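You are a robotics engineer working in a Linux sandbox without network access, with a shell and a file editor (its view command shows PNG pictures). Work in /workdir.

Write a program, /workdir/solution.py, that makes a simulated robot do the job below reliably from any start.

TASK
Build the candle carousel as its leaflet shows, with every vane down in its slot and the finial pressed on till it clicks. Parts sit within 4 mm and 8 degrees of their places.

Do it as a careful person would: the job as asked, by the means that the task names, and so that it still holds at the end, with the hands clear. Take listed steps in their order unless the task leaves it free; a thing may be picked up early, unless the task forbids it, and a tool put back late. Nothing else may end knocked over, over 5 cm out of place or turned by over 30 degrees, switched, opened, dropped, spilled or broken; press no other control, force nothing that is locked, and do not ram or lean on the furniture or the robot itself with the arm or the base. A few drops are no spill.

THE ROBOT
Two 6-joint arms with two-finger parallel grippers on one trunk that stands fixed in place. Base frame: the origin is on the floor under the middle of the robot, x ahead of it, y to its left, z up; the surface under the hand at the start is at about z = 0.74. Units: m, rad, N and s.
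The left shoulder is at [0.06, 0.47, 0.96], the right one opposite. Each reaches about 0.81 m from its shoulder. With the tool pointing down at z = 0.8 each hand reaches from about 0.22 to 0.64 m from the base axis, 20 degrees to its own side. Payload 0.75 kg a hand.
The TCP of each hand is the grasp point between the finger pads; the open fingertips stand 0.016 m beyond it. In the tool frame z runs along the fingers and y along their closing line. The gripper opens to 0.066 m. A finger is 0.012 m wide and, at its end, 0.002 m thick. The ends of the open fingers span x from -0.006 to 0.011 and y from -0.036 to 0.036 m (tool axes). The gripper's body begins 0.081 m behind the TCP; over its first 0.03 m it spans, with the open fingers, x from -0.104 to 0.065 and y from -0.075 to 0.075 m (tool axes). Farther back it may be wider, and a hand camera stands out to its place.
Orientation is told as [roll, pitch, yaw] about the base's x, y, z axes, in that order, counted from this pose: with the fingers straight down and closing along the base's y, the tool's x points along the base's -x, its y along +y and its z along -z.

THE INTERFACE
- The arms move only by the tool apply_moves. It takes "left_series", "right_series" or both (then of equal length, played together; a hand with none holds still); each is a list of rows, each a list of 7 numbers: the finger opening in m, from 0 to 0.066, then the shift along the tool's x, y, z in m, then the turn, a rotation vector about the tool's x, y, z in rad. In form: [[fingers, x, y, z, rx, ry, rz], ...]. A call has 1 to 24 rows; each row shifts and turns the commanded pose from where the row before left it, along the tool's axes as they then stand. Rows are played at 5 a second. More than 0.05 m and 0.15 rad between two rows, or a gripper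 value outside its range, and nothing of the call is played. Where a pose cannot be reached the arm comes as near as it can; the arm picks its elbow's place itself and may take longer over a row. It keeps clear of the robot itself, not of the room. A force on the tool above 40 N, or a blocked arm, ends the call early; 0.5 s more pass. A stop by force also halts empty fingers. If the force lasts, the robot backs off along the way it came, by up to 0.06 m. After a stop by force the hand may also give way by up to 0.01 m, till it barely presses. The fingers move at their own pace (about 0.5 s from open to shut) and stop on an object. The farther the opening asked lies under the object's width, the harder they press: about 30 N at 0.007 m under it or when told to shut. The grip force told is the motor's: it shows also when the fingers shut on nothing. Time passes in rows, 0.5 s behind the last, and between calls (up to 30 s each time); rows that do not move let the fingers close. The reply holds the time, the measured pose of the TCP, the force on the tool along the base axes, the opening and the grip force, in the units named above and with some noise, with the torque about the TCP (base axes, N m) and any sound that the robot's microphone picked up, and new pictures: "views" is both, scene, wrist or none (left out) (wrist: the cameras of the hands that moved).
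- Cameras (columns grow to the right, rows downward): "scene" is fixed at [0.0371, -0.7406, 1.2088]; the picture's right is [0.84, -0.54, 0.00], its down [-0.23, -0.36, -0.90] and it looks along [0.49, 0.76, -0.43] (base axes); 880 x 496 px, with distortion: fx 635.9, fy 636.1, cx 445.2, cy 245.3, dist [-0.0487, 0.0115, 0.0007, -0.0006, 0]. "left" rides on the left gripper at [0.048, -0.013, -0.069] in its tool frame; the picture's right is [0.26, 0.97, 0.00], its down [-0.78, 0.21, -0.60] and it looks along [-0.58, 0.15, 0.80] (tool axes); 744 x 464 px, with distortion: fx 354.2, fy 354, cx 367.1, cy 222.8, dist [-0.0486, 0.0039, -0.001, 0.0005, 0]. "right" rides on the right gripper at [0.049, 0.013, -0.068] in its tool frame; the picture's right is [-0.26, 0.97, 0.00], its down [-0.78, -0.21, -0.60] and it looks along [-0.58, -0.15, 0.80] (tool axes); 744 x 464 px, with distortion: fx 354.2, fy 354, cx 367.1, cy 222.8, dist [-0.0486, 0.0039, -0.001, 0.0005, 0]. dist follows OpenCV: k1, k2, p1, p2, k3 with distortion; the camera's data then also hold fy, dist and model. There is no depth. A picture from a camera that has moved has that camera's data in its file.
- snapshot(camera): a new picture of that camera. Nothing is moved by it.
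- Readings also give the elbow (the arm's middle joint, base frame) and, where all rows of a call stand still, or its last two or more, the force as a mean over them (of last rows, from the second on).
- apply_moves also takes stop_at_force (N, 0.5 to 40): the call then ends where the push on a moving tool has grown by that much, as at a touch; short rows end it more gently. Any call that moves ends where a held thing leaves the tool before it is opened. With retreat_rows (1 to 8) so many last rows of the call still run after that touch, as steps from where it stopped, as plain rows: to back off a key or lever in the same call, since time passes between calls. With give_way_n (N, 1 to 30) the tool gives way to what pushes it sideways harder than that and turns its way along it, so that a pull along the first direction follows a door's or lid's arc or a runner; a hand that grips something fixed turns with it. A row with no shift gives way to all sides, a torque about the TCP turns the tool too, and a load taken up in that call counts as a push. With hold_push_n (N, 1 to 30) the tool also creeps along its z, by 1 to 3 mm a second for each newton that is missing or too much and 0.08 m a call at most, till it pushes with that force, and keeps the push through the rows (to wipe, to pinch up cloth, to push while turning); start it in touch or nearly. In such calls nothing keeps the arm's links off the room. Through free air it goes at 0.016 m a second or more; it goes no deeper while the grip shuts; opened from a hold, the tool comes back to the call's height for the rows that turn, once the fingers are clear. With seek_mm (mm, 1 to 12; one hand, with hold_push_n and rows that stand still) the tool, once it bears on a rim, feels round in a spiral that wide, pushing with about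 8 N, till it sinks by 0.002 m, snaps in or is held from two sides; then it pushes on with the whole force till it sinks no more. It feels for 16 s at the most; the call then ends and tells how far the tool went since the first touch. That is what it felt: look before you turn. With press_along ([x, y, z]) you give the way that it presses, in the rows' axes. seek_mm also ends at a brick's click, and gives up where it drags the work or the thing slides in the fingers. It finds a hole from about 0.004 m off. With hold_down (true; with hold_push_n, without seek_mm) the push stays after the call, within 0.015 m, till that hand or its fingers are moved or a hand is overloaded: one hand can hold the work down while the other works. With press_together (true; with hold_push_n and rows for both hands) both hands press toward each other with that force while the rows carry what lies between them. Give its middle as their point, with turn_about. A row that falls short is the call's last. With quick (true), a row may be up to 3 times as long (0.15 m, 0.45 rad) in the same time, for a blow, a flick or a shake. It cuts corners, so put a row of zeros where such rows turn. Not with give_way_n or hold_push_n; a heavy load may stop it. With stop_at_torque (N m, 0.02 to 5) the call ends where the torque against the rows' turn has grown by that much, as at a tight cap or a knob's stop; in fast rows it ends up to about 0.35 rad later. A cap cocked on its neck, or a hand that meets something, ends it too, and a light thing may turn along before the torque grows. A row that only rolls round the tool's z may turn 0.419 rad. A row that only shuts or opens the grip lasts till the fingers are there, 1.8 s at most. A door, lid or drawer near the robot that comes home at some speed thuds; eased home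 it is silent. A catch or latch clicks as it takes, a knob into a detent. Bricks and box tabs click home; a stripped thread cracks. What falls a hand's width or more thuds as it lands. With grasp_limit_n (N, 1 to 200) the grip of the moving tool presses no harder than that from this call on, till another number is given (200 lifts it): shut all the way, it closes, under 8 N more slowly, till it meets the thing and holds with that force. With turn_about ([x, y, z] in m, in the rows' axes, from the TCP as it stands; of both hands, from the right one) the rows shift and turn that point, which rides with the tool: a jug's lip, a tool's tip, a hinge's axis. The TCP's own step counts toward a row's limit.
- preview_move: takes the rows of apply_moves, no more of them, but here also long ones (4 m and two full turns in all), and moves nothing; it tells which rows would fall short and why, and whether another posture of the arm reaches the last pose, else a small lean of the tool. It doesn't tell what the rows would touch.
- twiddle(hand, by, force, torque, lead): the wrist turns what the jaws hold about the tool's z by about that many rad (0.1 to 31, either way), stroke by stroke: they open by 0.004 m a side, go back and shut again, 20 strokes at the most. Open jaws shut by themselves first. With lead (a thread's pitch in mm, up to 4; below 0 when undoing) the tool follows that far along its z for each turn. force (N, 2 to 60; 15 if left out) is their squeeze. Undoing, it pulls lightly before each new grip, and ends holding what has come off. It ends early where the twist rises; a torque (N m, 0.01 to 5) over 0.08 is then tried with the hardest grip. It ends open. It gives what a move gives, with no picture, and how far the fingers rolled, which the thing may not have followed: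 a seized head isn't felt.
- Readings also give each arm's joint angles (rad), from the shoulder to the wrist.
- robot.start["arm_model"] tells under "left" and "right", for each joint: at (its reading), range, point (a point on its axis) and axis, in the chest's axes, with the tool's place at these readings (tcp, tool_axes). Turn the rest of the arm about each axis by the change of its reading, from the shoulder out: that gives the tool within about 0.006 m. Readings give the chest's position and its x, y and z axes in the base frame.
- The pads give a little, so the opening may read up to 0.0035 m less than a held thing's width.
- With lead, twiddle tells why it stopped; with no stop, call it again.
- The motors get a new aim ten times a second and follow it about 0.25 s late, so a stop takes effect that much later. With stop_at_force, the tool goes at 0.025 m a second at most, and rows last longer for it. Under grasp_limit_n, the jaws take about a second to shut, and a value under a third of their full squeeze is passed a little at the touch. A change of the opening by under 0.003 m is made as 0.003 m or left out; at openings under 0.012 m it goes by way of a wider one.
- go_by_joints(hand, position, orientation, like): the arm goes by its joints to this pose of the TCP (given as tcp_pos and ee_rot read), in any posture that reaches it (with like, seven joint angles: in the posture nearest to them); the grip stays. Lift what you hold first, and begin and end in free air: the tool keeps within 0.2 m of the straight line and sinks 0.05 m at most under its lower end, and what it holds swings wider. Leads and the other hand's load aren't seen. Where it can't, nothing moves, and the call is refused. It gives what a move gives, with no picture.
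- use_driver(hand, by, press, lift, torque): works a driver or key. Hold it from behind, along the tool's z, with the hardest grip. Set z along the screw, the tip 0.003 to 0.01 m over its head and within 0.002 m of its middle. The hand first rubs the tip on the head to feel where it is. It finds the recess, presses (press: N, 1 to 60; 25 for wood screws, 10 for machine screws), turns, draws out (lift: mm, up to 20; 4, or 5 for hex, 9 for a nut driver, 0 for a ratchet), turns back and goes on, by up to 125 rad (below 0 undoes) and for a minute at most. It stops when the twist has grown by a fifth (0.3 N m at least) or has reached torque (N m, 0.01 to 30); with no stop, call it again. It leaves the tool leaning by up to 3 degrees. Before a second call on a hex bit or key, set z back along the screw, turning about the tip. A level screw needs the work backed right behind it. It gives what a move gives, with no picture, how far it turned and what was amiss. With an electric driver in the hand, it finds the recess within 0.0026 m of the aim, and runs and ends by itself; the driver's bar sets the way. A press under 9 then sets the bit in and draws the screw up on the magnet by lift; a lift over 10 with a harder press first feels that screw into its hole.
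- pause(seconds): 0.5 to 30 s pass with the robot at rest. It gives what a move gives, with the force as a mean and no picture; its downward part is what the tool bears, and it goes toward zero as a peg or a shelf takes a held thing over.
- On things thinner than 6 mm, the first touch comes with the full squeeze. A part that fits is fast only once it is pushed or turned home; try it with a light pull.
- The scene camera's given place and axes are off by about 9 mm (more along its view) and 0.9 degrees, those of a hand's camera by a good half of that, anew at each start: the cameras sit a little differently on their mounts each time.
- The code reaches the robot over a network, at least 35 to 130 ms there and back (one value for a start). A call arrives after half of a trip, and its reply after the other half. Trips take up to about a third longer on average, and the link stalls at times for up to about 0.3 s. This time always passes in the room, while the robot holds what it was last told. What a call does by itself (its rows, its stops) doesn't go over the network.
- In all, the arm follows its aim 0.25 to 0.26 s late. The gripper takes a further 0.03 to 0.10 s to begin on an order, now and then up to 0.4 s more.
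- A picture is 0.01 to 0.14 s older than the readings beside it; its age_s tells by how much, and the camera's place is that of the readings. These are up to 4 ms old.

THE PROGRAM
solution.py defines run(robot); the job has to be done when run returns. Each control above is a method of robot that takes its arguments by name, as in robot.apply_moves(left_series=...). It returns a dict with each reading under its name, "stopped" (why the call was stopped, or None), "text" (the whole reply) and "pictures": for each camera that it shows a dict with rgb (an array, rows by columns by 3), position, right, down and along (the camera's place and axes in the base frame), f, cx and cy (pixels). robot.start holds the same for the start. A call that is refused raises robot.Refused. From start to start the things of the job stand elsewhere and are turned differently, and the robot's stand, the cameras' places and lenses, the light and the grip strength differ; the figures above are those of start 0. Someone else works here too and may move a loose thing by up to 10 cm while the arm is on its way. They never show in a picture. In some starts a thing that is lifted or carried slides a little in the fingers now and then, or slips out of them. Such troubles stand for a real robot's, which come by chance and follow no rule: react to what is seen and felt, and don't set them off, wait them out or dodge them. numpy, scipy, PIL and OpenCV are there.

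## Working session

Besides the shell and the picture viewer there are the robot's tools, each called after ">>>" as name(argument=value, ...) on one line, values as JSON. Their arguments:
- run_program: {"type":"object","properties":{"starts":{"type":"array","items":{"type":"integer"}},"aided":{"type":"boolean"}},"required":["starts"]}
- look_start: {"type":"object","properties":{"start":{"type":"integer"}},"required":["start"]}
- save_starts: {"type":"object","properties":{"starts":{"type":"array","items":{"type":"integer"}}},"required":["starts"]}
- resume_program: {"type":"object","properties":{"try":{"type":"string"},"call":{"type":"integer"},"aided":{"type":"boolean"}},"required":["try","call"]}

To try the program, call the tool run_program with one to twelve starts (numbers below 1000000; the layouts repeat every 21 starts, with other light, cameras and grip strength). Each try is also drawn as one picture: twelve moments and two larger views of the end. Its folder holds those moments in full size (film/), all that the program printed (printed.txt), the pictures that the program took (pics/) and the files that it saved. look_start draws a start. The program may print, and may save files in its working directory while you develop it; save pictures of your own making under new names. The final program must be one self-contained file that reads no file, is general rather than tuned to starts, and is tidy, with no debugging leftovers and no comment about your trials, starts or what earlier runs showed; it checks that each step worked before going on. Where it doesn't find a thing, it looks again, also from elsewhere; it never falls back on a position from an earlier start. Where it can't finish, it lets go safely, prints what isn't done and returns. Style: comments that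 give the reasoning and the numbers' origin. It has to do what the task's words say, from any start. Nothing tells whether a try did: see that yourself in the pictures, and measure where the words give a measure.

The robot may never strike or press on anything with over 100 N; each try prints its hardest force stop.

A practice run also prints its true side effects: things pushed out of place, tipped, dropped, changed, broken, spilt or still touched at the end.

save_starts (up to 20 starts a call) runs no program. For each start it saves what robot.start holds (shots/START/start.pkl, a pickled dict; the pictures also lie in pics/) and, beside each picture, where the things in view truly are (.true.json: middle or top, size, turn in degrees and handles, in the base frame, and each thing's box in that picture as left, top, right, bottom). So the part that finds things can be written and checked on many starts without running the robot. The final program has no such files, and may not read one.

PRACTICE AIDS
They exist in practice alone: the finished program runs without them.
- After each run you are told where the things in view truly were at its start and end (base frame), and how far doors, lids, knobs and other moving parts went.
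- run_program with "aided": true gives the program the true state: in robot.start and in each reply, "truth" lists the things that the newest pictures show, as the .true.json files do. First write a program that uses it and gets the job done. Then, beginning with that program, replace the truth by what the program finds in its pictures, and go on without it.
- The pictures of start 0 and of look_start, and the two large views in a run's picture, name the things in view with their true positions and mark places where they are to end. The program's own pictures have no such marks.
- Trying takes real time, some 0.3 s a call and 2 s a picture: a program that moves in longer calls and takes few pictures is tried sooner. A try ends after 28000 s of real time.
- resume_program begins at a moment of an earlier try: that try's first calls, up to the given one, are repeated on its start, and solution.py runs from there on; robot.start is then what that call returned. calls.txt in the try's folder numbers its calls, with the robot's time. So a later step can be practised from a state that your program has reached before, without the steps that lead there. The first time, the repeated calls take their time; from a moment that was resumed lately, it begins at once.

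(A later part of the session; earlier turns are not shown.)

```bash
cd /workdir; sed -n 255,268p src/85_watch.py; cat src/50_fit.py src/55_find.py src/56_kinds.py
```

```text
            self.apart = (self.apart + (apply(poses[other] @ inv(other.T), point) - point) * (1 if hand == 'left' else -1)) / 2
        for body, T in before.items():
            if not body.kind.fold:
                # A round part's turn about its axis means nothing, and must not make a hand turn.
                body.T = pose(swing(T[:3, 2], body.T[:3, 2]) @ T[:3, :3], body.T[:3, 3])
            self.move_riders(body, body.T @ inv(T))
        return poses

    def sighted(self, part, views, hand):
        """A copy of a part that is fitted anew, all by itself."""
        seen = Body(part.shape, part.T)
        fit(views, {seen: part.kind.spread(2 * MM)}, [body for body in self.things if body is not part], 8, *self.anchor(hand))
        return seen

# ---------------------------------------------------------------------------------------------
# Fitting known shapes to the edges in pictures
# ---------------------------------------------------------------------------------------------

class Body:
    """A shape and its pose: in the room, or in the tool frame of the hand that holds it."""

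    def __init__(self, shape, T, hand=None, kind=None):
        self.shape, self.T, self.hand, self.kind = shape, T, hand, kind
        self.match = self.merit = self.points = 0.

    @property
    def middle(self):
        return apply(self.T, self.shape.middle)

    @property
    def evidence(self):
        """Each border point that was found speaks for the pose, each other one against it."""
        return self.points * (self.match - .5)

    def pose(self, stances):
        return self.T if self.hand is None else stances[self.hand].T @ self.T


def sample(image, uv):
    """Bilinear values of an image at any array of pixel positions."""
    flat = uv.reshape(-1, 2).astype(np.float32)
    rows = np.concatenate([flat, np.zeros((-len(flat) % 1024 or 1024 * (not len(flat)), 2), np.float32)])
    values = cv2.remap(image, rows.reshape(-1, 1024, 2), None, cv2.INTER_LINEAR, borderMode=cv2.BORDER_REPLICATE)
    return values.reshape((-1,) + image.shape[2:])[:len(flat)].reshape(uv.shape[:-1] + image.shape[2:])


def unhidden(P, eye, placed):
    """Which points the eye sees past the placed shapes, given as (shape, pose, margin)."""
    seen = np.ones(len(P), bool)
    if len(P):
        rays = P - eye
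        towards = unit(rays.mean(0))
        cone, depth = angle_between(rays, towards).max(), norm(rays).max()
        for shape, T, margin in placed:
            middle = apply(T, shape.middle) - eye
            radius = shape.radius + max(margin, 0)
            if norm(middle) > radius and (norm(middle) - radius > depth or
                                          angle_between(middle, towards) > cone + np.arcsin(radius / norm(middle))):
                continue
            back = inv(T)
            seen[seen] = ~shape.hides(apply(back, P[seen]), apply(back, eye), margin)
    return seen


class Outline:
    """The edges of a placed shape that a view shows, as points with their normals in the picture."""

    def __init__(self, view, camera, shape, T, screens=(), spacing=3.):
        eye = camera[:3, 3]
        P, along, out, colour, border = shape.outline(apply(inv(T), eye))
        to_camera = inv(camera) @ T
        C = apply(to_camera, P)
        uv = view.pixels(C)
        run = view.pixels(apply(to_camera, P + .1 * MM * along)) - uv
        normal = unit(run[:, ::-1] * [1, -1])
        normal *= np.sign(((view.pixels(apply(to_camera, P + .1 * MM * out)) - uv) * normal).sum(1) + 1e-12)[:, None]
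        # Points lie about 1.5 mm apart on the shape; thin them out to the spacing in pixels.
        share = np.minimum(15 * norm(run) / spacing, 1) * view.contains(uv, 4) * (C[:, 2] > .01)
        keep = np.nonzero(np.diff(np.floor(np.cumsum(np.r_[.5, share]))) > 0)[0]
        keep = keep[unhidden(apply(T, P[keep]), eye, [(shape, T, -.12 * MM)])]
        self.in_picture = len(keep)
        keep = keep[unhidden(apply(T, P[keep]), eye, screens)]
        self.P, self.uv, self.normal = P[keep], uv[keep], normal[keep]
        self.colour, self.border = colour[keep].astype(int), border[keep]
        if shape is TREE and len(keep):
            # From above, a tier has the next one behind it; green on green shows no better than an inner edge.
            inside, beside = apply(inv(T), eye), self.P + .7 * MM * unit(out[keep])
            self.border &= ~shape.hides(beside + .06 * unit(beside - inside), inside)

    def search(self, view, reach):
        """The three most likely edges across each point, within so many pixels."""
        s = np.arange(-2 * reach - 4, 2 * reach + 5) / 2
        line = self.uv[:, None] + s[:, None] * self.normal[:, None]
        side = self.normal[:, None, ::-1] * [1, -1]
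        profile = np.mean([sample(view.smooth, line + k * side) for k in (-1, 0, 1)], 0)
        slope = norm(profile[:, 4:-2] - profile[:, 2:-4])
        before, peak, after = slope[:, :-2], slope[:, 1:-1], slope[:, 2:]
        weight = ((peak >= before) & (peak > after)) * np.maximum(peak - 2.5, 0) / (peak + 10)
        place = s[4:-4] + .25 * (after - before) / np.maximum(2 * peak - before - after, 1e-3)
        # A border has the shape's colour on its inner side, and mostly another one outside.
        alike = likeness(profile, self.colour[:, None])
        inside, outside = alike[:, :-8], alike[:, 8:]
        weight *= np.where(self.border[:, None], (.15 + .85 * inside) * (1 - .5 * outside),
                           .05 + .45 * np.maximum(inside, outside))
        best = np.argsort(-weight, 1)[:, :3]
        self.offsets, self.weights = np.take_along_axis(place, best, 1), np.take_along_axis(weight, best, 1)


def fit(views, spreads, scenery=(), reach=6, anchor=None, apart=np.zeros(3), riders=()):
    """Move bodies onto their edges in the views.

    `spreads` tells for each body how far off it may be, along and about its own axes (or gives
    the covariance). `riders` are pairs of a further body and the one that it helps to place;
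    those in `scenery` only hide things. The arms are allowed the calibration's rest, except for
    the stance `anchor`: the result then holds for that arm as it stands, and the other arm is
    expected to be off by `apart`. Each body gets `points`, the number of border points looked for
    on it and its riders, `match`, the share of them found, and `merit`, which also counts inner
    edges. Gives the fitted poses of bodies and stances."""
    leaders = {body: body for body in spreads} | dict(riders)
    bodies = list(leaders)
    stances = list(dict.fromkeys(v.stances[h] for v in views for h in [v.hand] + [b.hand for b in bodies] if h))
    slot = {item: slice(6 * k, 6 * k + 6) for k, item in enumerate([*spreads, *stances])}
    starts = [body.T for body in spreads] + [shift(apart * bool(anchor and s.hand != anchor.hand)) @ s.T for s in stances]
    pairs = list(itertools.product(views, bodies))
    # Between the two arms more is left than between two stances of one.
    rests = [Calibration.REST * (1 if anchor is None else 0 if s is anchor else 1.5 if s.hand == anchor.hand else 5)
             for s in stances]
    # Blur and glare make a thing look a little fatter or thinner, most of all the platter's shiny
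    # shaft; that is one more unknown (in pixels) for each view.
    swell = [.8 if body.shape is PLATTER else .25 for _, body in pairs]
    spread = np.concatenate([np.zeros(6 * len(spreads)), *rests, swell]) + 1e-7
    x, prior = np.zeros(len(spread)), np.diag(spread ** -2)
    for body, given in spreads.items():
        prior[slot[body], slot[body]] = np.linalg.inv(np.diag(given ** 2 + 1e-14) if given.ndim == 1 else given)

    def poses():
        T = dict(zip(slot, starts @ twist(x[:6 * len(slot)].reshape(-1, 6))))
        return T | {rider: T[leader] @ inv(leader.T) @ rider.T for rider, leader in riders}

    def placed(view, body, T):
        if body.hand is None:
            return T.get(body, body.T)
        holder = view.stances[body.hand]
        return T.get(holder, holder.T) @ T.get(body, body.T)

    rounds = [(r, (r / 1.5, r / 2, r / 3)) for r in (reach, reach // 2) if r > 4 + 2 * (r < reach)]
    rounds += [(4, (2.5, 1.8, 1.3)), (2, (1., .8, .7, .7))]
    for reach, widths in rounds:
        T, outlines = poses(), []
        for view, body in pairs:
            screens = view.grippers(T) + [(b.shape, placed(view, b, T), .4 * MM)
                                          for b in dict.fromkeys(bodies + list(scenery)) if b is not body]
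            outline = Outline(view, T[view.stances[view.hand]] @ view.eyes[view.hand], body.shape,
                              placed(view, body, T), screens)
            outline.search(view, reach)
            outlines.append(outline)
        for width in widths:
            T, H, g = poses(), prior, prior @ x
            for k, ((view, body), outline) in enumerate(zip(pairs, outlines), 6 * len(slot)):
                if not len(outline.P):
                    continue
                own = view.stances[view.hand]
                camera, at = T[own] @ view.eyes[view.hand], placed(view, body, T)
                P = apply(at, outline.P)
                C = apply(inv(camera), P)
                moved = ((view.pixels(C) - outline.uv) * outline.normal).sum(1) + x[k] * outline.border
                miss = moved[:, None] - outline.offsets
                likely = outline.weights * np.exp(-.5 * (miss / width) ** 2)
                outline.found = (outline.weights * (abs(miss) < 1.2)).max(1)
                share = likely / (likely.sum(1, keepdims=True) + .06)
                weight = share.sum(1)
                miss = (share * miss).sum(1) / np.maximum(weight, 1e-9)
                pull = np.stack([((view.pixels(C + 1e-6 * e) - view.pixels(C)) * outline.normal).sum(1)
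                                 for e in np.eye(3)], 1) * 1e6 @ camera[:3, :3].T
                J = np.zeros((len(P), len(x)))
                J[:, k] = outline.border
                movers = [(leaders[body], placed(view, leaders[body], T), 1), (own, T[own], -1)]
                if body.hand:
                    movers.append((view.stances[body.hand], T[view.stances[body.hand]], 1))
                for item, F, sign in movers:
                    J[:, slot[item]] += sign * np.c_[pull @ F[:3, :3], cross(P - F[:3, 3], pull) @ F[:3, :3]]
                # Riders have some play, so they only tip the scales.
                weighted = J.T * weight / width ** 2 * (1 if body in spreads else .08)
                H, g = H + weighted @ J, g + weighted @ miss
            x -= np.linalg.solve(H, g)
    T = poses()
    for body in spreads:
        found, border = np.hstack([np.zeros((2, 0))] + [[np.minimum(o.found / .22, 1), o.border] for (_, b), o
                                                        in zip(pairs, outlines) if leaders[b] is body and len(o.P)])
        body.T, body.points, body.match = T[body], border.sum(), found @ border / max(border.sum(), 1)
        body.merit = body.match + .15 * np.log(1 + found.sum())
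    return T
# ---------------------------------------------------------------------------------------------
# Finding things: colours of several views meet in a volume, shapes are searched for in it, and
# the edges in the pictures decide
# ---------------------------------------------------------------------------------------------

TABLE = .74
DICE = np.random.default_rng(0)


class Kind:
    """A sort of thing. It is the same after 1 / `fold` of a turn about its z axis (0: after any
    turn); `likes` are the moves that colours alone may not tell apart."""

    def __init__(self, name, shape, count, fold, likes=(), fixed=False):
        self.name, self.shape, self.count, self.fold, self.fixed = name, shape, count, fold, fixed
        self.likes, self.turns = [np.eye(4), *likes], turn(2, np.linspace(0, 2 * np.pi, fold or 120, False))
        self.marks = shape.skin[spread_out(shape.skin[:, :3], 20), :3]
        # Probes want a colour just inside the shape, and not 6 mm outside. White is the table's too.
        colours, areas = np.unique(shape.skin[shape.skin[:, 6] != WHITE, 6], return_counts=True)
        rows = []
        for colour, share in zip(colours, areas ** .5 / (areas ** .5).sum()):
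            skin = shape.skin[shape.skin[:, 6] == colour]
            for depth, worth, count in ((-1 * MM, 1, 48), (6 * MM, -.7, 32)):
                P = skin[:, :3] + depth * skin[:, 3:6]
                P = P[shape.distance(P) > depth - 1 * MM]
                P = P[spread_out(P, int(count * share) + 4)]
                rows.append(np.c_[P, np.full((len(P), 2), (colour, worth * share / len(P)))])
        rows = np.vstack(rows)
        self.probes, self.colours, self.worths = rows[:, :3], rows[:, 3].astype(int), rows[:, 4]

    def alike(self, poses):
        """All the poses that look the same as the given ones."""
        return (np.reshape(poses, (-1, 1, 4, 4)) @ self.turns).reshape(-1, 4, 4)

    def spread(self, distance):
        """The spread of a pose whose points may all be off by about that distance."""
        squares = ((self.shape.corners - self.shape.middle) ** 2).mean(0)
        turns = np.minimum(distance / np.sqrt(squares.sum() - squares), .3)
        return np.r_[distance, distance, distance, turns * ((.02, .02, 1) if self.fixed else 1)]


class Volume:
    """How well each cell of a box in the room agrees with each colour in the views."""

    STEP = 3 * MM

    def __init__(self, views, low, high, known, mat):
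        self.mat = mat
        self.low, self.size = np.array(low), np.ceil((np.array(high) - low) / self.STEP).astype(int)
        self.agree = np.zeros((BLUE, *self.size), np.uint8)
        charts = [self.chart(view, known) for view in views]
        for layer in range(1, self.size[0] - 1, 8):
            cells = np.stack(grid(np.arange(layer, min(layer + 8, self.size[0] - 1)),
                                  *[np.arange(1, n - 1) for n in self.size[1:]]), -1)
            votes = np.zeros((len(cells), len(COLOURS)), np.int16)
            for view, chart in zip(views, charts):
                uv = view.project(self.low + self.STEP * cells)
                i = np.nonzero(view.contains(uv))[0]
                votes[i] += chart[(uv[i, 1] / 2 + .25).astype(int), (uv[i, 0] / 2 + .25).astype(int)]
                # Where mat or table show through in most views, there is nothing.
                alive = votes @ np.where(np.isin(COLOURS, (BLUE, WHITE)), 1, -1) < 1.8 * 255
                cells, votes = cells[alive], votes[alive]
            # Another thing's colour tells less against a cell than mat or table: it may only hide it.
            against = (votes @ np.where(np.isin(COLOURS, (BLUE, WHITE)), 2, 1))[:, None] - votes + 1.5 * 255
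            self.agree[(slice(None), *cells.T)] = (255. * votes / (votes + against)).T[:BLUE]
        # No part of the kit but the base makes a patch that is 8 cm wide.
        for colour in (RED, ORANGE, GREEN, CREAM, BRASS):
            patch = ndimage.grey_dilation(ndimage.grey_opening(self.agree[colour, :, :, :10].max(2), 27), 5)
            self.agree[colour] -= np.minimum(self.agree[colour], patch[..., None])
        for body in known:
            self.explain(body)

    @staticmethod
    def chart(view, known):
        """The chance of each colour at half the picture's size; none where a gripper is, and none of
        a known thing's main colour where that thing is."""
        chart = COLOUR_TABLE[colour_index(view.smooth)]
        chart = cv2.resize(chart, None, fx=.5, fy=.5, interpolation=cv2.INTER_AREA)
        for body in known:
            covered = np.zeros(chart.shape[:2], np.uint8)
            for uv in (view.project(apply(body.T, hull)) for hull in body.shape.hulls):
                if view.contains(uv).any():
                    cv2.fillConvexPoly(covered, cv2.convexHull(np.int32(uv / 2 + .25)), 1)
            chart[cv2.dilate(covered, None) > 0, np.bincount(body.shape.skin[:, 6].astype(int)).argmax()] = 0
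        rows, columns = (np.arange(n // 8) * 8 + 3.5 for n in view.size[::-1])
        eye = view.T[:3, 3]
        free = unhidden(eye + .6 * view.rays(np.stack(grid(rows, columns)[::-1], -1)), eye, view.grippers())
        free = ndimage.binary_erosion(free.reshape(len(rows), -1), border_value=1)
        return chart * cv2.resize(free.astype(np.uint8), chart.shape[1::-1], interpolation=cv2.INTER_NEAREST)[..., None]

    def cells(self, P):
        index = np.clip(((P - self.low) / self.STEP + .5).astype(int), 0, self.size - 1)
        return tuple(np.moveaxis(index, -1, 0))

    def explain(self, body):
        """Clear the cells that a found thing accounts for, and those that it screens from above."""
        P = apply(body.T, body.shape.corners)
        low, high = self.cells(P.min(0) - 12 * MM), self.cells(P.max(0) + 6 * MM)
        cells = np.stack(grid(*[np.arange(a, b + 1) for a, b in zip(low, high)]), -1)
        P, back = self.low + self.STEP * cells, inv(body.T)
        cells = cells[np.minimum(*[body.shape.distance(apply(back, P + h * EZ)) for h in (0, 5 * MM)]) < 4 * MM]
        for colour in np.unique(body.shape.skin[:, 6]).astype(int):
            self.agree[(colour, *cells.T)] //= 4

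    def beyond(self, P):
        """How far points lie off the mat. The kit keeps near it, while cloths and leaflets of like colours lie farther out."""
        return (abs(apply(inv(self.mat[0]), P)[:, :2]) - self.mat[1:]).max(1)

    def score(self, kind, T):
        P = apply(T, kind.probes)
        # Things rest on the table, or on something low.
        afloat = np.maximum(P[:, kind.worths > 0, 2].min(1) - TABLE - .03, 0)
        agreement = self.agree[(kind.colours, *self.cells(P))] @ kind.worths / 255
        return agreement * np.interp(self.beyond(P.mean(1)), (.02, .07), (1, .6)) - 15 * afloat

    def climb(self, kind, T, steps, stride):
        """Improve each of the poses by random steps; gives them with their scores, best first."""
        T, value, middle = T.copy(), self.score(kind, T), shift(kind.shape.middle)
        scale = kind.spread(stride)
        for _ in range(steps):
            move = DICE.normal(size=(len(T), 6)) * (DICE.random((len(T), 6)) < .5) * scale
            new = T @ middle @ twist(move) @ inv(middle)
            gained = self.score(kind, new)
            T[gained >= value], value = new[gained >= value], np.maximum(gained, value)
        return T[np.argsort(-value)], np.sort(value)[::-1]

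    def seeds(self, kind):
        """Random poses that put a probe on a cell of its colour; large patches get few of them."""
        pairs = [np.zeros((0, 6))]
        for colour in np.unique(kind.colours):
            hot = self.low + self.STEP * np.argwhere(self.agree[colour, :, :, :24] > 90)
            if len(hot):
                _, place, crowd = np.unique((hot[:, :2] // .04) @ [1, 1000], return_inverse=True, return_counts=True)
                chance, n = 1 / (crowd[place] + 150), 16000 // len(set(kind.colours))
                probes = kind.probes[(kind.colours == colour) & (kind.worths > 0)]
                pairs.append(np.c_[DICE.choice(hot, n, p=chance / chance.sum()), DICE.choice(probes, n)])
        pairs = np.vstack(pairs)
        R = turn(2, DICE.uniform(-np.pi, np.pi, len(pairs)))
        if len(pairs) and not kind.fixed:
            R[::3, :3, :3], R[1::3, :3, :3] = (Rotation.random(len(R[k::3]), DICE).as_matrix() for k in (0, 1))
        return shift(pairs[:, :3]) @ R @ shift(-pairs[:, 3:])

    def propose(self, kind, count, avoid):
        """For so many places, the poses in which the kind's probes meet their colours best."""
        T = self.seeds(kind)
        if not len(T):
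            return []
        for steps, stride, each, most in ((0, 0, 14, 900), (14, 5 * MM, 5, 300), (25, 3 * MM, 2, 90), (40, 1.5 * MM, 1, 60)):
            T, value = self.climb(kind, T, steps, stride)
            middles = apply(T, kind.shape.middle[None])[:, 0]
            place = (middles[:, :2] // max(.025, kind.shape.radius / 2)) @ [1, 1000]
            order = np.argsort(place, kind='stable')
            keep = np.sort(order[np.arange(len(T)) - np.searchsorted(place[order], place[order]) < each])[:most]
            T, value, middles = T[keep], value[keep], middles[keep]
        places, taken = [], list(avoid)
        for best in T[value > .12]:
            body = Body(kind.shape, best)
            if len(places) < count and all(overlap(body, other, 7 * MM) < .4 for other in taken):
                taken.append(body)
                likes = [self.climb(kind, np.array([best @ like] * 6), 25, 1.5 * MM) for like in kind.likes]
                likes.sort(key=lambda like: -like[1][0])
                places.append([poses[0] for poses, values in likes if values[0] > .55 * likes[0][1][0]])
        return places


def best_views(views, P, count, scenery=()):
    """The views that show most of the points P, best from about 0.2 m and from different sides."""
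    point, rated = P.mean(0), {}
    for view in sorted((v for v in views if v.contains(v.project(P), 4).any()), key=lambda v: norm(v.T[:3, 3] - point))[:24]:
        eye, far = view.T[:3, 3], norm(view.T[:3, 3] - point) / .2
        screens = view.grippers() + [(body.shape, body.pose(view.stances), -3 * MM) for body in scenery]
        shown = (view.contains(view.project(P), 4) & unhidden(P, eye, screens)).mean()
        if shown > .25:
            rated[view] = shown ** 2 * min(far, far ** -1.5)
    chosen = []
    while rated and len(chosen) < count:
        chosen.append(max(rated, key=rated.get))
        del rated[chosen[-1]]
        for view in rated:
            rated[view] *= min(.4 + angle_between(view.T[:3, 3] - point, chosen[-1].T[:3, 3] - point), 1)
    return chosen


def refine(views, kind, poses, scenery, off=4 * MM):
    """The body, started from each of the poses in turn, that the edges bear out best."""
    near = best_views(views, apply(poses[0], kind.marks), 6, scenery)

    def settled(T, views=near, reaches=(8, 8, 8)):
        body = Body(kind.shape, T, kind=kind)
        for reach in reaches * (len(views) > 1):
            before = body.match
            fit(views, {body: kind.spread(off * reach / 8)}, scenery, reach)
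            if body.match < max(.3, before + .04):
                break
        if apply(body.T, kind.shape.corners)[:, 2].min() < TABLE - 6 * MM:
            body.match, body.merit = body.match / 2, body.merit / 2
        return body

    def best_of(bodies, count=1):
        return sorted(bodies, key=lambda body: -body.merit)[:count]

    best, = best_of(map(settled, poses[:3]))
    for others in (poses, None):
        if best.match < .8 and (others or best.match > .4):
            rough = [settled(T, near[:3], (20,)) for T in others or best.T @ np.array(kind.likes)]
            best, = best_of([best] + [settled(body.T) for body in best_of(rough, 3)])
    if kind.name == 'hub':
        # Its outline is the same upside down; only the further edges of its slots tell the two apart.
        best = max(best, settled(best.T @ kind.likes[-1]), key=lambda body: body.evidence)
    return best


def overlap(a, b, margin=1.5 * MM):
    """The share of a's surface that lies in b, or within the margin of it."""
    if norm(a.middle - b.middle) > a.shape.radius + b.shape.radius:
        return 0.
    return (b.shape.distance(apply(inv(b.T) @ a.T, a.shape.skin[::5, :3])) < margin).mean()


def find(volume, views, kind, count, known, least, hints):
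    """Up to `count` things of a kind that are not among the known ones, the clearest first;
    `hints` are poses that are worth a try."""
    found, tried, spent = [], [refine(views, kind, [T], known) for T in hints], [body for body in known if body.kind is kind]
    for needed in np.maximum((.8, .7, .66, .58), least):
        for poses in volume.propose(kind, count - len(found) + 1, spent) if len(found) < count else ():
            tried.append(refine(views, kind, poses, known + found))
            # A place that gave a middling match is worth another try; the others are done with.
            if not .35 < tried[-1].match < .7:
                spent += [tried[-1], Body(kind.shape, poses[0])]
        for body in sorted(tried, key=lambda body: -body.match):
            doubt = np.interp(volume.beyond(body.middle[None])[0], (.07, .11), (0, .15))
            if (body.match > needed + doubt and body.points > 60 and len(found) < count
                    and all(overlap(body, other) < .35 for other in known + found)):
                found.append(body)
                volume.explain(body)
    return found
def turned(height, axis, *degrees, x=0.):
    """Turns about an axis through a point at that height (mm) in a part."""
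    centre = shift([x * MM, 0, height * MM])
    return list(centre @ turn(axis, np.array(degrees) * DEG) @ inv(centre))


VANE_FLIP, = turned(11.9, 0, 180)
# A vane may lie rolled any way round its blade, and with either end first.
VANE_LIKES = [flip @ roll for flip in turned(11.9, 2, 0, 180, x=41) for roll in turned(11.9, 0, *range(0, 360, 30))][1:]
KINDS = {kind.name: kind for kind in (
    Kind('base', BASE, 1, 2, turned(0, 2, 90), fixed=True),
    Kind('racks', RACKS, 1, 1, fixed=True),
    Kind('post', POST, 2, 0, turned(70, 0, 180)),
    Kind('taper', TAPER, 4, 0, turned(36, 0, 180)),
    Kind('platter', PLATTER, 1, 3, turned(0, 2, 30, 60, 90)),
    Kind('hub', HUB, 1, 6, turned(11, 2, 30) + turned(11, 0, 180)),
    Kind('beam', BEAM, 1, 2, turned(5, 1, 90) + list(shift(np.outer((14, -14), MM * EY)))),
    Kind('tree', TREE, 3, 0, turned(28, 0, 180)),
    Kind('finial', FINIAL, 1, 0, turned(22, 0, 180)),
    Kind('vane', VANE, 6, 1, VANE_LIKES))}
```

```bash
cd /workdir; cat src/35_parts.py src/57_around.py; sed -n 1,177p src/80_plan.py
```

```text
# ---------------------------------------------------------------------------------------------
# The kit and the gripper, in millimetres as measured in calibrated pictures. A part's z axis
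# points up when it is mounted, and its origin is the middle of the face that it rests on then.
# ---------------------------------------------------------------------------------------------

def peg(radius, foot, top, at=(0, 0, 0), colour=CREAM):
    return Turned(colour, [(0, foot), (radius, foot), (radius, top - 2.1), (radius - 1.35, top), (0, top)], at, 1.2)


def slot_rim(T):
    return apply(T, np.array([[-4.9, -2.3, 0], [4.9, -2.3, 0], [4.9, 2.3, 0], [-4.9, 2.3, 0]]))


POST_PLACES = circle(82, 16, n=2, start=90 * DEG)
CUP_PLACES = circle(84, 18, n=4, start=45 * DEG)
TREE_PLACES = circle(36, 5, n=3)
SLOT_PLACES = turn(2, np.arange(6) * 60 * DEG) @ shift([17, 0, 22])

BASE = Shape(
    Turned(WALNUT, [(0, 0), (105.9, 0), (105.9, 12), (101.9, 16), (0, 16)], step=2),
    Turned(BRASS, [(0, 16), (8, 16), (8, 19), (0, 19)]), peg(2.8, 19, 42, colour=STEEL),
    *[peg(4.05, 16, 32, (x, y, 0)) for x, y, _ in POST_PLACES],
    *[Turned(BRASS, [(0, 16), (15, 16), (15, 18), (9.6, 18), (9.6, 30), (6.7, 30), (6.7, 18)], (x, y, 0))
      for x, y, _ in CUP_PLACES])
PLATTER = Shape(
    Turned(WHITE, [(3, 5), (3, 0), (54, 0), (54, 5), (0, 5)]),
    Turned(ORANGE, [(0, 5), (9, 5), (9, 33.3), (4, 39.4), (0, 39.4)]),
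    Turned(STEEL, [(0, 39.4), (3, 39.4), (3, 162), (1, 165), (0, 165)]),
    *[peg(2.95, 5, 15.2, (x, y, 0)) for x, y, _ in TREE_PLACES])
TREE = Shape(
    Turned(ORANGE, [(3.2, 8), (3.2, 0), (8.4, 0), (8.4, 12), (0, 12)]),
    Turned(GREEN, [(0, 12), (13, 12), (13, 20.8), (7.5, 27.9), (10.4, 27.9), (5, 39.9), (7.4, 39.9), (.6, 56), (0, 56)]))
POST = Shape(Turned(ORANGE, [
    (4.3, 10), (4.3, 0), (12, 0), (12, 17), (7, 23.7), (9.4, 33.3), (7.5, 49.6), (7.5, 99.8), (9.5, 110), (7, 117),
    (10, 121), (10, 125), (3.9, 125), (3.9, 137.1), (1.9, 140), (0, 140)]))
BEAM = Shape(
    Solid(WALNUT, box((-11, 11), (-95, 95), (0, 10))),
    *[Hole(WALNUT, circle(4.6, 10, (0, y))) for y in (-82, 0, 82)],
    *[Hole(WALNUT, circle(4.6, 0, (0, y))[::-1], -EZ) for y in (-82, 0, 82)])
TAPER = Shape(Turned(RED, [(0, 0), (6.4, 0), (6.4, 64), (2, 72), (0, 72)]))
HUB = Shape(
    Solid(RED, np.vstack([circle(31.2, z, n=6, start=30 * DEG) for z in (0, 22)])), peg(3, 22, 30),
    *[Hole(RED, slot_rim(T)) for T in SLOT_PLACES])
BLADE = shift([0, 0, 11.9]) @ turn(0, 28 * DEG)
BLADE_OUTLINE = np.array([(11.2, 4.9), (71, 18.2), (75.6, 16.8), (85, 5.8), (86.7, 2)])
VANE = Shape(
    Solid(CREAM, box((-4.5, 13.7), (-3.1, 3.1), (0, 17.7))),
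    Solid(CREAM, np.vstack([box((-4.65, 4.65), (-2.05, 2.05), (0, -11.5)), box((-3.5, 3.5), (-1, 1), (-13.1,))])),
    Solid(CREAM, apply(BLADE, np.vstack([box((x,), (-w, w), (-1.1, 1.1)) for x, w in BLADE_OUTLINE]))))
FINIAL = Shape(Turned(BRASS, [
    (3.3, 8), (3.3, 0), (7.1, 0), (7.1, 9), (5.2, 20), (9.1, 25.5), (9.1, 34.4), (3.3, 39.4), (.4, 48.2), (0, 48.2)],
    step=1.2))
# The mat, the racks for vanes and tapers and the pegs for the posts are one piece with the base, and share its frame.
RACKS = Shape(
    *[Solid(ORANGE, box((x - 12, x + 12), (160, 340), (0, 16)), 2) for x in (-185, -35)],
    Solid(ORANGE, box((-200, -170), (-340, -150), (0, 14)), 2), *[peg(4.05, 0, 16, (-110, y, 0)) for y in (-170, -230)])
MAT_MIDDLE, MAT_HALVES = np.array([-38, 0, 0]) * MM, (185 * MM, 366 * MM)

# One finger when shut. Its inner face leans away from the tip by 0.1 mm for each mm.
FINGER_TIP = box((-2, 8), (0, 1.5), (16,))
FINGER_MIDDLE = box((-19, 16.9), (4.7, 22.1), (-30,))
FINGER_ROOT = np.vstack([box((-28, 30), (6, 29), (-52,)), box((-23, 23), (5, 30), (-74,))])
FINGERS = [Shape(Solid(BLACK, np.vstack([FINGER_TIP, FINGER_MIDDLE]) * [1, side, 1]),
                 Solid(BLACK, np.vstack([FINGER_MIDDLE, FINGER_ROOT]) * [1, side, 1], 3)) for side in (1, -1)]
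# Rail, motor, bracket, its case, wrist; the hand camera comes last, as it doesn't hide its own view.
PALM_BOXES = [((-39, 26), (-77, 77), (-100, -72)), ((-42, 20), (-46, 46), (-138, -100)),
              ((-70, -42), (-24, 24), (-138, -114)), ((-118, -70), (-26, 26), (-139, -92)),
              ((-27, 27), (-27, 27), (-228, -138)), ((26, 66), (-30, 30), (-94, -64))]
PALM = Shape(*[Solid(BLACK, box(*b), 4) for b in PALM_BOXES], feelers=512)
# Upper arm and forearm, in the frames after the second and third joint.
LINKS = {1: Shape(Solid(BLACK, box((-25, 80), (-45, 45), (170, 325)), 8), feelers=128),
         2: Shape(Solid(BLACK, box((-25, 25), (-35, 35), (-25, 290)), 8), feelers=128)}


def finger_poses(T, opening):
    return [(finger, T @ shift(np.multiply.outer(opening, side / 2 * EY))) for finger, side in zip(FINGERS, (1, -1))]
# ---------------------------------------------------------------------------------------------
# What stands around the kit
# ---------------------------------------------------------------------------------------------

def block(x, y, z, T=np.eye(4)):
    """A box that is only there to be kept clear of (metres)."""
    return Body(Shape(Solid(WHITE, box(x, y, z) / MM, 50)), T)


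def find_boards(cloud, table):
    """Flat things that lean on the table (the leaflets), as slabs round their features."""
    cloud, found = cloud[(abs(cloud[:, 2] - table - .17) < .15) & (norm(cloud[:, :2]) < 1.15)], []
    while len(cloud) > 15:
        a = DICE.choice(cloud, 4000)
        b, c = cloud[cKDTree(cloud).query(a, min(len(cloud), 120))[1][np.arange(len(a)), DICE.integers(
            1, min(len(cloud), 120), (2, len(a)))]]
        normals = unit(cross(b - a, c - a))
        near = (abs(cloud @ normals.T - (a * normals).sum(1)) < 2 * MM) & (abs(abs(normals[:, 2]) - .45) < .35)
        near &= cdist(cloud, a) < .3
        on = near[:, near.sum(0).argmax()]
        if on.sum() < 15:
            break
        for _ in range(4):
            middle = cloud[on].mean(0)
            out = np.linalg.svd(cloud[on] - middle, full_matrices=False)[2][2]
            on = (abs((cloud - middle) @ out) < 2.5 * MM) & (norm(cloud - middle) < .3)
        out *= np.sign(out[2])
        side = unit(cross(EZ, out))
        T = pose(np.c_[side, cross(out, side), out], middle)
        P = apply(inv(T), cloud)
        low, high = np.percentile(P[on], (2, 98), axis=0)
        if out[2] < .8 and (high - low)[:2].min() > .05:
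            # The print ends some 4 cm inside a board's edges.
            found.append(block((low[0] - .04, high[0] + .04), ((table - middle[2]) / T[2, 1], high[1] + .04), (-.01, 0), T))
        cloud = cloud[(abs(P[:, 2]) > .02) | (norm(P) > .3)]
    return found


def surroundings(mat, deep, wide, cloud):
    """What is known to be solid besides the kit; and the zones in which something may lie unseen,
    from the likeliest to the least likely."""
    # The mat is 8 mm thick. The arms stand on a plate that ends 0.16 m ahead and 0.12 m above the table.
    # Mat and table count as 1 mm lower than they are, since a fingertip may brush them.
    solid = [block((-deep, deep), (-wide, wide), (-.02, -1 * MM), mat), block((-1, 1), (-1, 1), (-.2, -9 * MM), mat),
             block((-.3, .16), (-.7, .7), (.5, .86))]
    solid += [block((-.1, .13), (y - .08, y + .08), (.8, 1.03)) for _, y, _ in SHOULDER.values()]
    # The robot may refuse to come within 2 cm of its plate, since it goes by its own readings.
    zones = [block((-.3, .18), (-.7, .7), (.8, .885))]
    # Cups, cloths and the like begin about 4 cm from the mat's sides and are up to 8 cm high.
    for gap in (.1, .04):
        zones += [block((-deep, .6), (side * (wide + gap), side), (-.02, .075), mat) for side in (1, -1)]
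        zones.append(block((deep + gap + .05, .6), (-1, 1), (-.02, .075), mat))
    return solid + find_boards(cloud, mat[2, 3] - 8 * MM), zones
# ---------------------------------------------------------------------------------------------
# Planning: which hand takes a part how, and whether it has to change hands on its way
# ---------------------------------------------------------------------------------------------

LIFT = 30 * MM     # a part is lifted straight up by this much
HOVER = 12 * MM    # and brought to this height above what it goes onto
HANDOVER = 3.      # the cost of changing hands


def holding(solids, arm, grips, poses, rise, brush=0.):
    """The grips, priced with the least cost of holding a part in one of the poses (coming or
    going with open fingers, and rising or sinking with the part); and the tool's poses then.
    The poses are the same for all grips, or one row of them for each."""
    T = poses @ grips.open_at[:, None]
    steps = [(0, 0), (0, 1), (1, 0), (.5, 0), (0, .5)]

    def posture(T, back, up):
        return inverse(arm.hand, shift(up * rise * EZ) @ T @ shift(-back * BACK_OFF * EZ))

    # The postures are judged first; a wrist that lies this low would put the palm into the table.
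    costs = np.where(T[..., 2, 3] - .1 * T[..., 2, 2] > TABLE + .04, 0, NEVER)
    for back, up in steps[:3]:
        alive = costs < NEVER
        q = posture(T[alive], back, up)
        if back == up:
            there = np.zeros(costs.shape + (6,))
            there[alive] = q
        costs[alive] = np.maximum(costs[alive], awkwardness(arm, q) + NEVER * (abs(q - there[alive]).max(1) > .7))
    # Then the clearances, for each grip only as long as it may still gain by another pose.
    order, totals = np.argsort(costs, 1), np.full(costs.shape, NEVER)
    for some in np.split(order, (2, 6, 16), axis=1):
        i, j = np.nonzero(np.take_along_axis(costs, some, 1) < totals.min(1, keepdims=True) - .3)
        j, gaps = some[i, j], np.full(len(i), ROOMY)
        for back, up in steps:
            opening = (grips.width if up else grips.opening)[i]
            gaps = np.minimum(gaps, solids.least_gap(arm_parts(arm.hand, posture(T[i, j], back, up), opening)))
            i, j, gaps = (a[tightness(gaps, brush) < NEVER] for a in (i, j, gaps))
        totals[i, j] = costs[i, j] + tightness(gaps, brush)
    return grips.priced(grips.cost + totals.min(1)), T[np.arange(len(T)), totals.argmin(1)]


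def pair_costs(held, grips):
    """The cost of coming into each of the grips while the other hand has the part in `held`."""
    D = inv(held.G[0]) @ grips.G
    # The hands need room for their bodies; so they have to come from different sides.
    apart = np.arccos(np.clip(D[:, 2, 2], -1, 1))
    alive, gaps = np.nonzero(apart > 55 * DEG)[0], np.full(len(grips), ROOMY)
    giver = Solids((shape, T) for opening, back in ((held.width, 0), (held.opening, 0), (held.opening, BACK_OFF))
                   for shape, T, _ in gripper_parts(shift(-back * EZ), opening[0]))
    for back in (0, BACK_OFF):
        parts = gripper_parts(D[alive] @ shift(-back * EZ), grips.opening[alive])
        gaps[alive] = np.minimum(gaps[alive], giver.least_gap(parts[::-1]))
        alive = alive[gaps[alive] > 2 * MM]
    costs = np.full(len(grips), NEVER)
    costs[alive] = tightness(gaps[alive] - 1.2 * MM) + grips.cost[alive] + held.cost[0] + HANDOVER
    return costs


class Route:
    """Plans the way of one part to one of the seats, past solids among which it isn't counted.
    Tool poses like the `shunned` ones, in which something has gone wrong, cost more. The table ends
    about at x = `edge`."""

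    def __init__(self, arms, kind, solids, seats, depth, shunned, edge):
        self.arms, self.kind, self.solids, self.seats, self.rise = arms, kind, solids, seats, depth + HOVER
        self.shunned, self.edge = shunned, edge
        self.turns = kind.turns[::1 if kind.fold else 8]
        self.grips, self.known_ends, self.known_stands = GRIPS[kind.name], {}, {}

    def holding(self, hand, grips, *where):
        grips, T = holding(self.solids, self.arms[hand], grips, *where)
        return grips.priced(grips.cost + sum(2 * resemblance(T, S) for S in self.shunned)), T

    def picks(self, hand, part, skew):
        """The best grips in which a hand can take the part up, coming up to so many degrees askew."""
        grips, poses = Grips.joined([self.grips] + [RIM_GRIPS] * (part.shape is VANE)), self.kind.alike(part.T)
        # What stands in a rack or on a peg cannot swing into line, and would jam.
        skewed = skew > 0 and not (part.shape in (VANE, TAPER, POST) and part.T[2, 2] > .97)
        found = [self.holding(hand, Grips.joined([grips] + [EDGE_GRIPS] * (skewed and part.shape is VANE)), poses, LIFT)[0]]
        for _ in range(4 * skewed):
            tried = self.holding(hand, grips.skewed(20000, skew), DICE.choice(poses, (20000, 1)), LIFT)[0]
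            tried = tried[np.argsort(tried.cost)[:np.clip((tried.cost < NEVER).sum(), 1, 2000)]]
            found.append(tried.priced(tried.cost + NEVER * (tried.room(part.shape) < 2 * MM)))
            if found[-1].cost.min() < 3.5 or tried.cost.min() >= NEVER:
                break
        return Grips.joined(found).best(100)

    def tool_for(self, hand, grip, part):
        return self.holding(hand, grip, self.kind.alike(part.T), LIFT)[1][0]

    def mounting(self, hand, grips):
        # A part that is held far from its axis swivels between the pads at the least push.
        costs = grips.cost + .5 * (norm((grips.G @ shift(PADS))[:, :2, 3]) / .045) ** 4
        # A cup behind the frame may lie at the end of the reach; there a finger may brush a post, which stands firm.
        return self.holding(hand, Grips.of(grips.G, grips.width, costs), self.kind.alike(self.seats), self.rise,
                            3.5 * MM * (self.kind.shape is TAPER))

    def ends(self, hand):
        """The best grips in which a hand can mount the part."""
        if hand not in self.known_ends:
            self.known_ends[hand] = self.mounting(hand, self.grips)[0].best(24)
        return self.known_ends[hand]

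    def stands(self, hand):
        """Random tool poses in which a hand can hold out a part to the other one, with their costs."""
        if hand not in self.known_stands:
            side, n = np.sign(SHOULDER[hand][1]), 12000
            T = shift(DICE.uniform((self.edge + .06, -.22, .84), (.56, .22, 1.12), (n, 3))) @ tool_turn(
                side * DICE.uniform(-2.4, .3, n), np.arccos(DICE.uniform(-.6, 1, n)), DICE.uniform(-np.pi, np.pi, n))
            q, away = inverse(hand, T), inverse(hand, T @ shift(-BACK_OFF * EZ))
            # What slips from a low hold, well away from the table's edge, stays on the table.
            costs = (awkwardness(self.arms[hand], np.array([q, away])).max(0) + 4 * (T[:, 2, 3] - .84)
                     + 12 * np.maximum(self.edge + .14 - T[:, 0, 3], 0))
            good = np.nonzero(costs < 2.5)[0]
            self.known_stands[hand] = T[good], costs[good]
        return self.known_stands[hand]

    def meeting(self, hand, held, taken):
        """The cost and the giver's tool pose for passing the part from one grip into another."""
        T, costs = self.stands(hand)
        U = T @ inv(held.G[0]) @ taken.G[0]
        q, p = inverse(hand, T), [inverse(OTHER[hand], U @ shift(-back * EZ)) for back in (0, BACK_OFF)]
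        costs = costs + awkwardness(self.arms[OTHER[hand]], np.array(p)).max(0) + NEVER * (abs(p[0] - p[1]).max(1) > .5)
        order = np.argsort(costs)[:40]
        order = order[costs[order] < NEVER]
        load = Body(self.kind.shape, inv(held.G[0]))
        order = order[self.solids.least_gap(arm_parts(hand, q[order], held.opening[0], load)) >= ROOMY]
        order = order[self.solids.least_gap(arm_parts(OTHER[hand], p[0][order], taken.opening[0])) >= ROOMY]
        for k in order[:4]:
            giver, taker = arm_parts(hand, q[k], 0.), arm_parts(OTHER[hand], np.array(p)[:, k], 0.)
            if min(Solids(part[:2] for part in giver[3:]).least_gap(taker).min(),
                   Solids(part[:2] for part in giver).least_gap(taker[3:]).min()) >= ROOMY:
                return costs[k], T[k]
        return NEVER, None

    def by_one_handover(self, hand, held):
        """Chains of grips with their costs, leaving out that of the meetings."""
        ends = self.ends(OTHER[hand]).turned(self.turns)
        costs = np.array([pair_costs(held[a], ends) for a in range(len(held))])
        for a, b in zip(*np.unravel_index(np.argsort(costs, None), costs.shape)):
            yield costs[a, b], (held[a], ends[b])

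    def by_two_handovers(self, hand, held):
        turns, ends = self.turns, self.ends(hand).best(8)
        relay = self.grips.best(150 if self.kind.fold else 50).turned(turns)
        if len(ends):
            first, second = (np.array([pair_costs(grips[k], relay) for k in range(len(grips))]) for grips in (held, ends))
            first, second = (costs.reshape(len(costs), -1, len(turns)).swapaxes(0, 1) for costs in (first, second))
            total = first.min((1, 2)) + second.min((1, 2))
            for c in np.argsort(total):
                (a, s), (b, t) = (np.unravel_index(costs[c].argmin(), costs.shape[1:]) for costs in (first, second))
                last = ends[b].turned(turns[None, s] @ inv(turns[t]))
                yield total[c], (held[a], relay[c * len(turns) + s], last)

    def plan(self, sources):
        """The cheapest way on from the grips that each hand has or can get.

        Gives the cost, the hand, its chain of grips and the giver's tool pose at the first handover."""
        best = NEVER, None, (), None
        for hand, held in sources.items():
            direct = held.priced(self.mounting(hand, held)[0].cost).best(1)
            if len(direct) and direct.cost[0] < best[0]:
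                best = direct.cost[0], hand, (direct,), None
        for count, chains, most in ((1, self.by_one_handover, 16), (2, self.by_two_handovers, 8)):
            for hand, held in sources.items():
                if len(held) and held.cost.min() + count * (HANDOVER + 1) < best[0]:
                    for cost, chain in itertools.islice(chains(hand, held.best(most)), 60):
                        if cost + count >= best[0]:
                            break
                        meetings = []
                        for giver, a, b in zip((hand, OTHER[hand]), chain, chain[1:]):
                            if cost < best[0]:
                                meetings.append(self.meeting(giver, a, b))
                                cost += meetings[-1][0]
                        if cost < best[0]:
                            best = cost, hand, chain, meetings[0][1]
        return best
```

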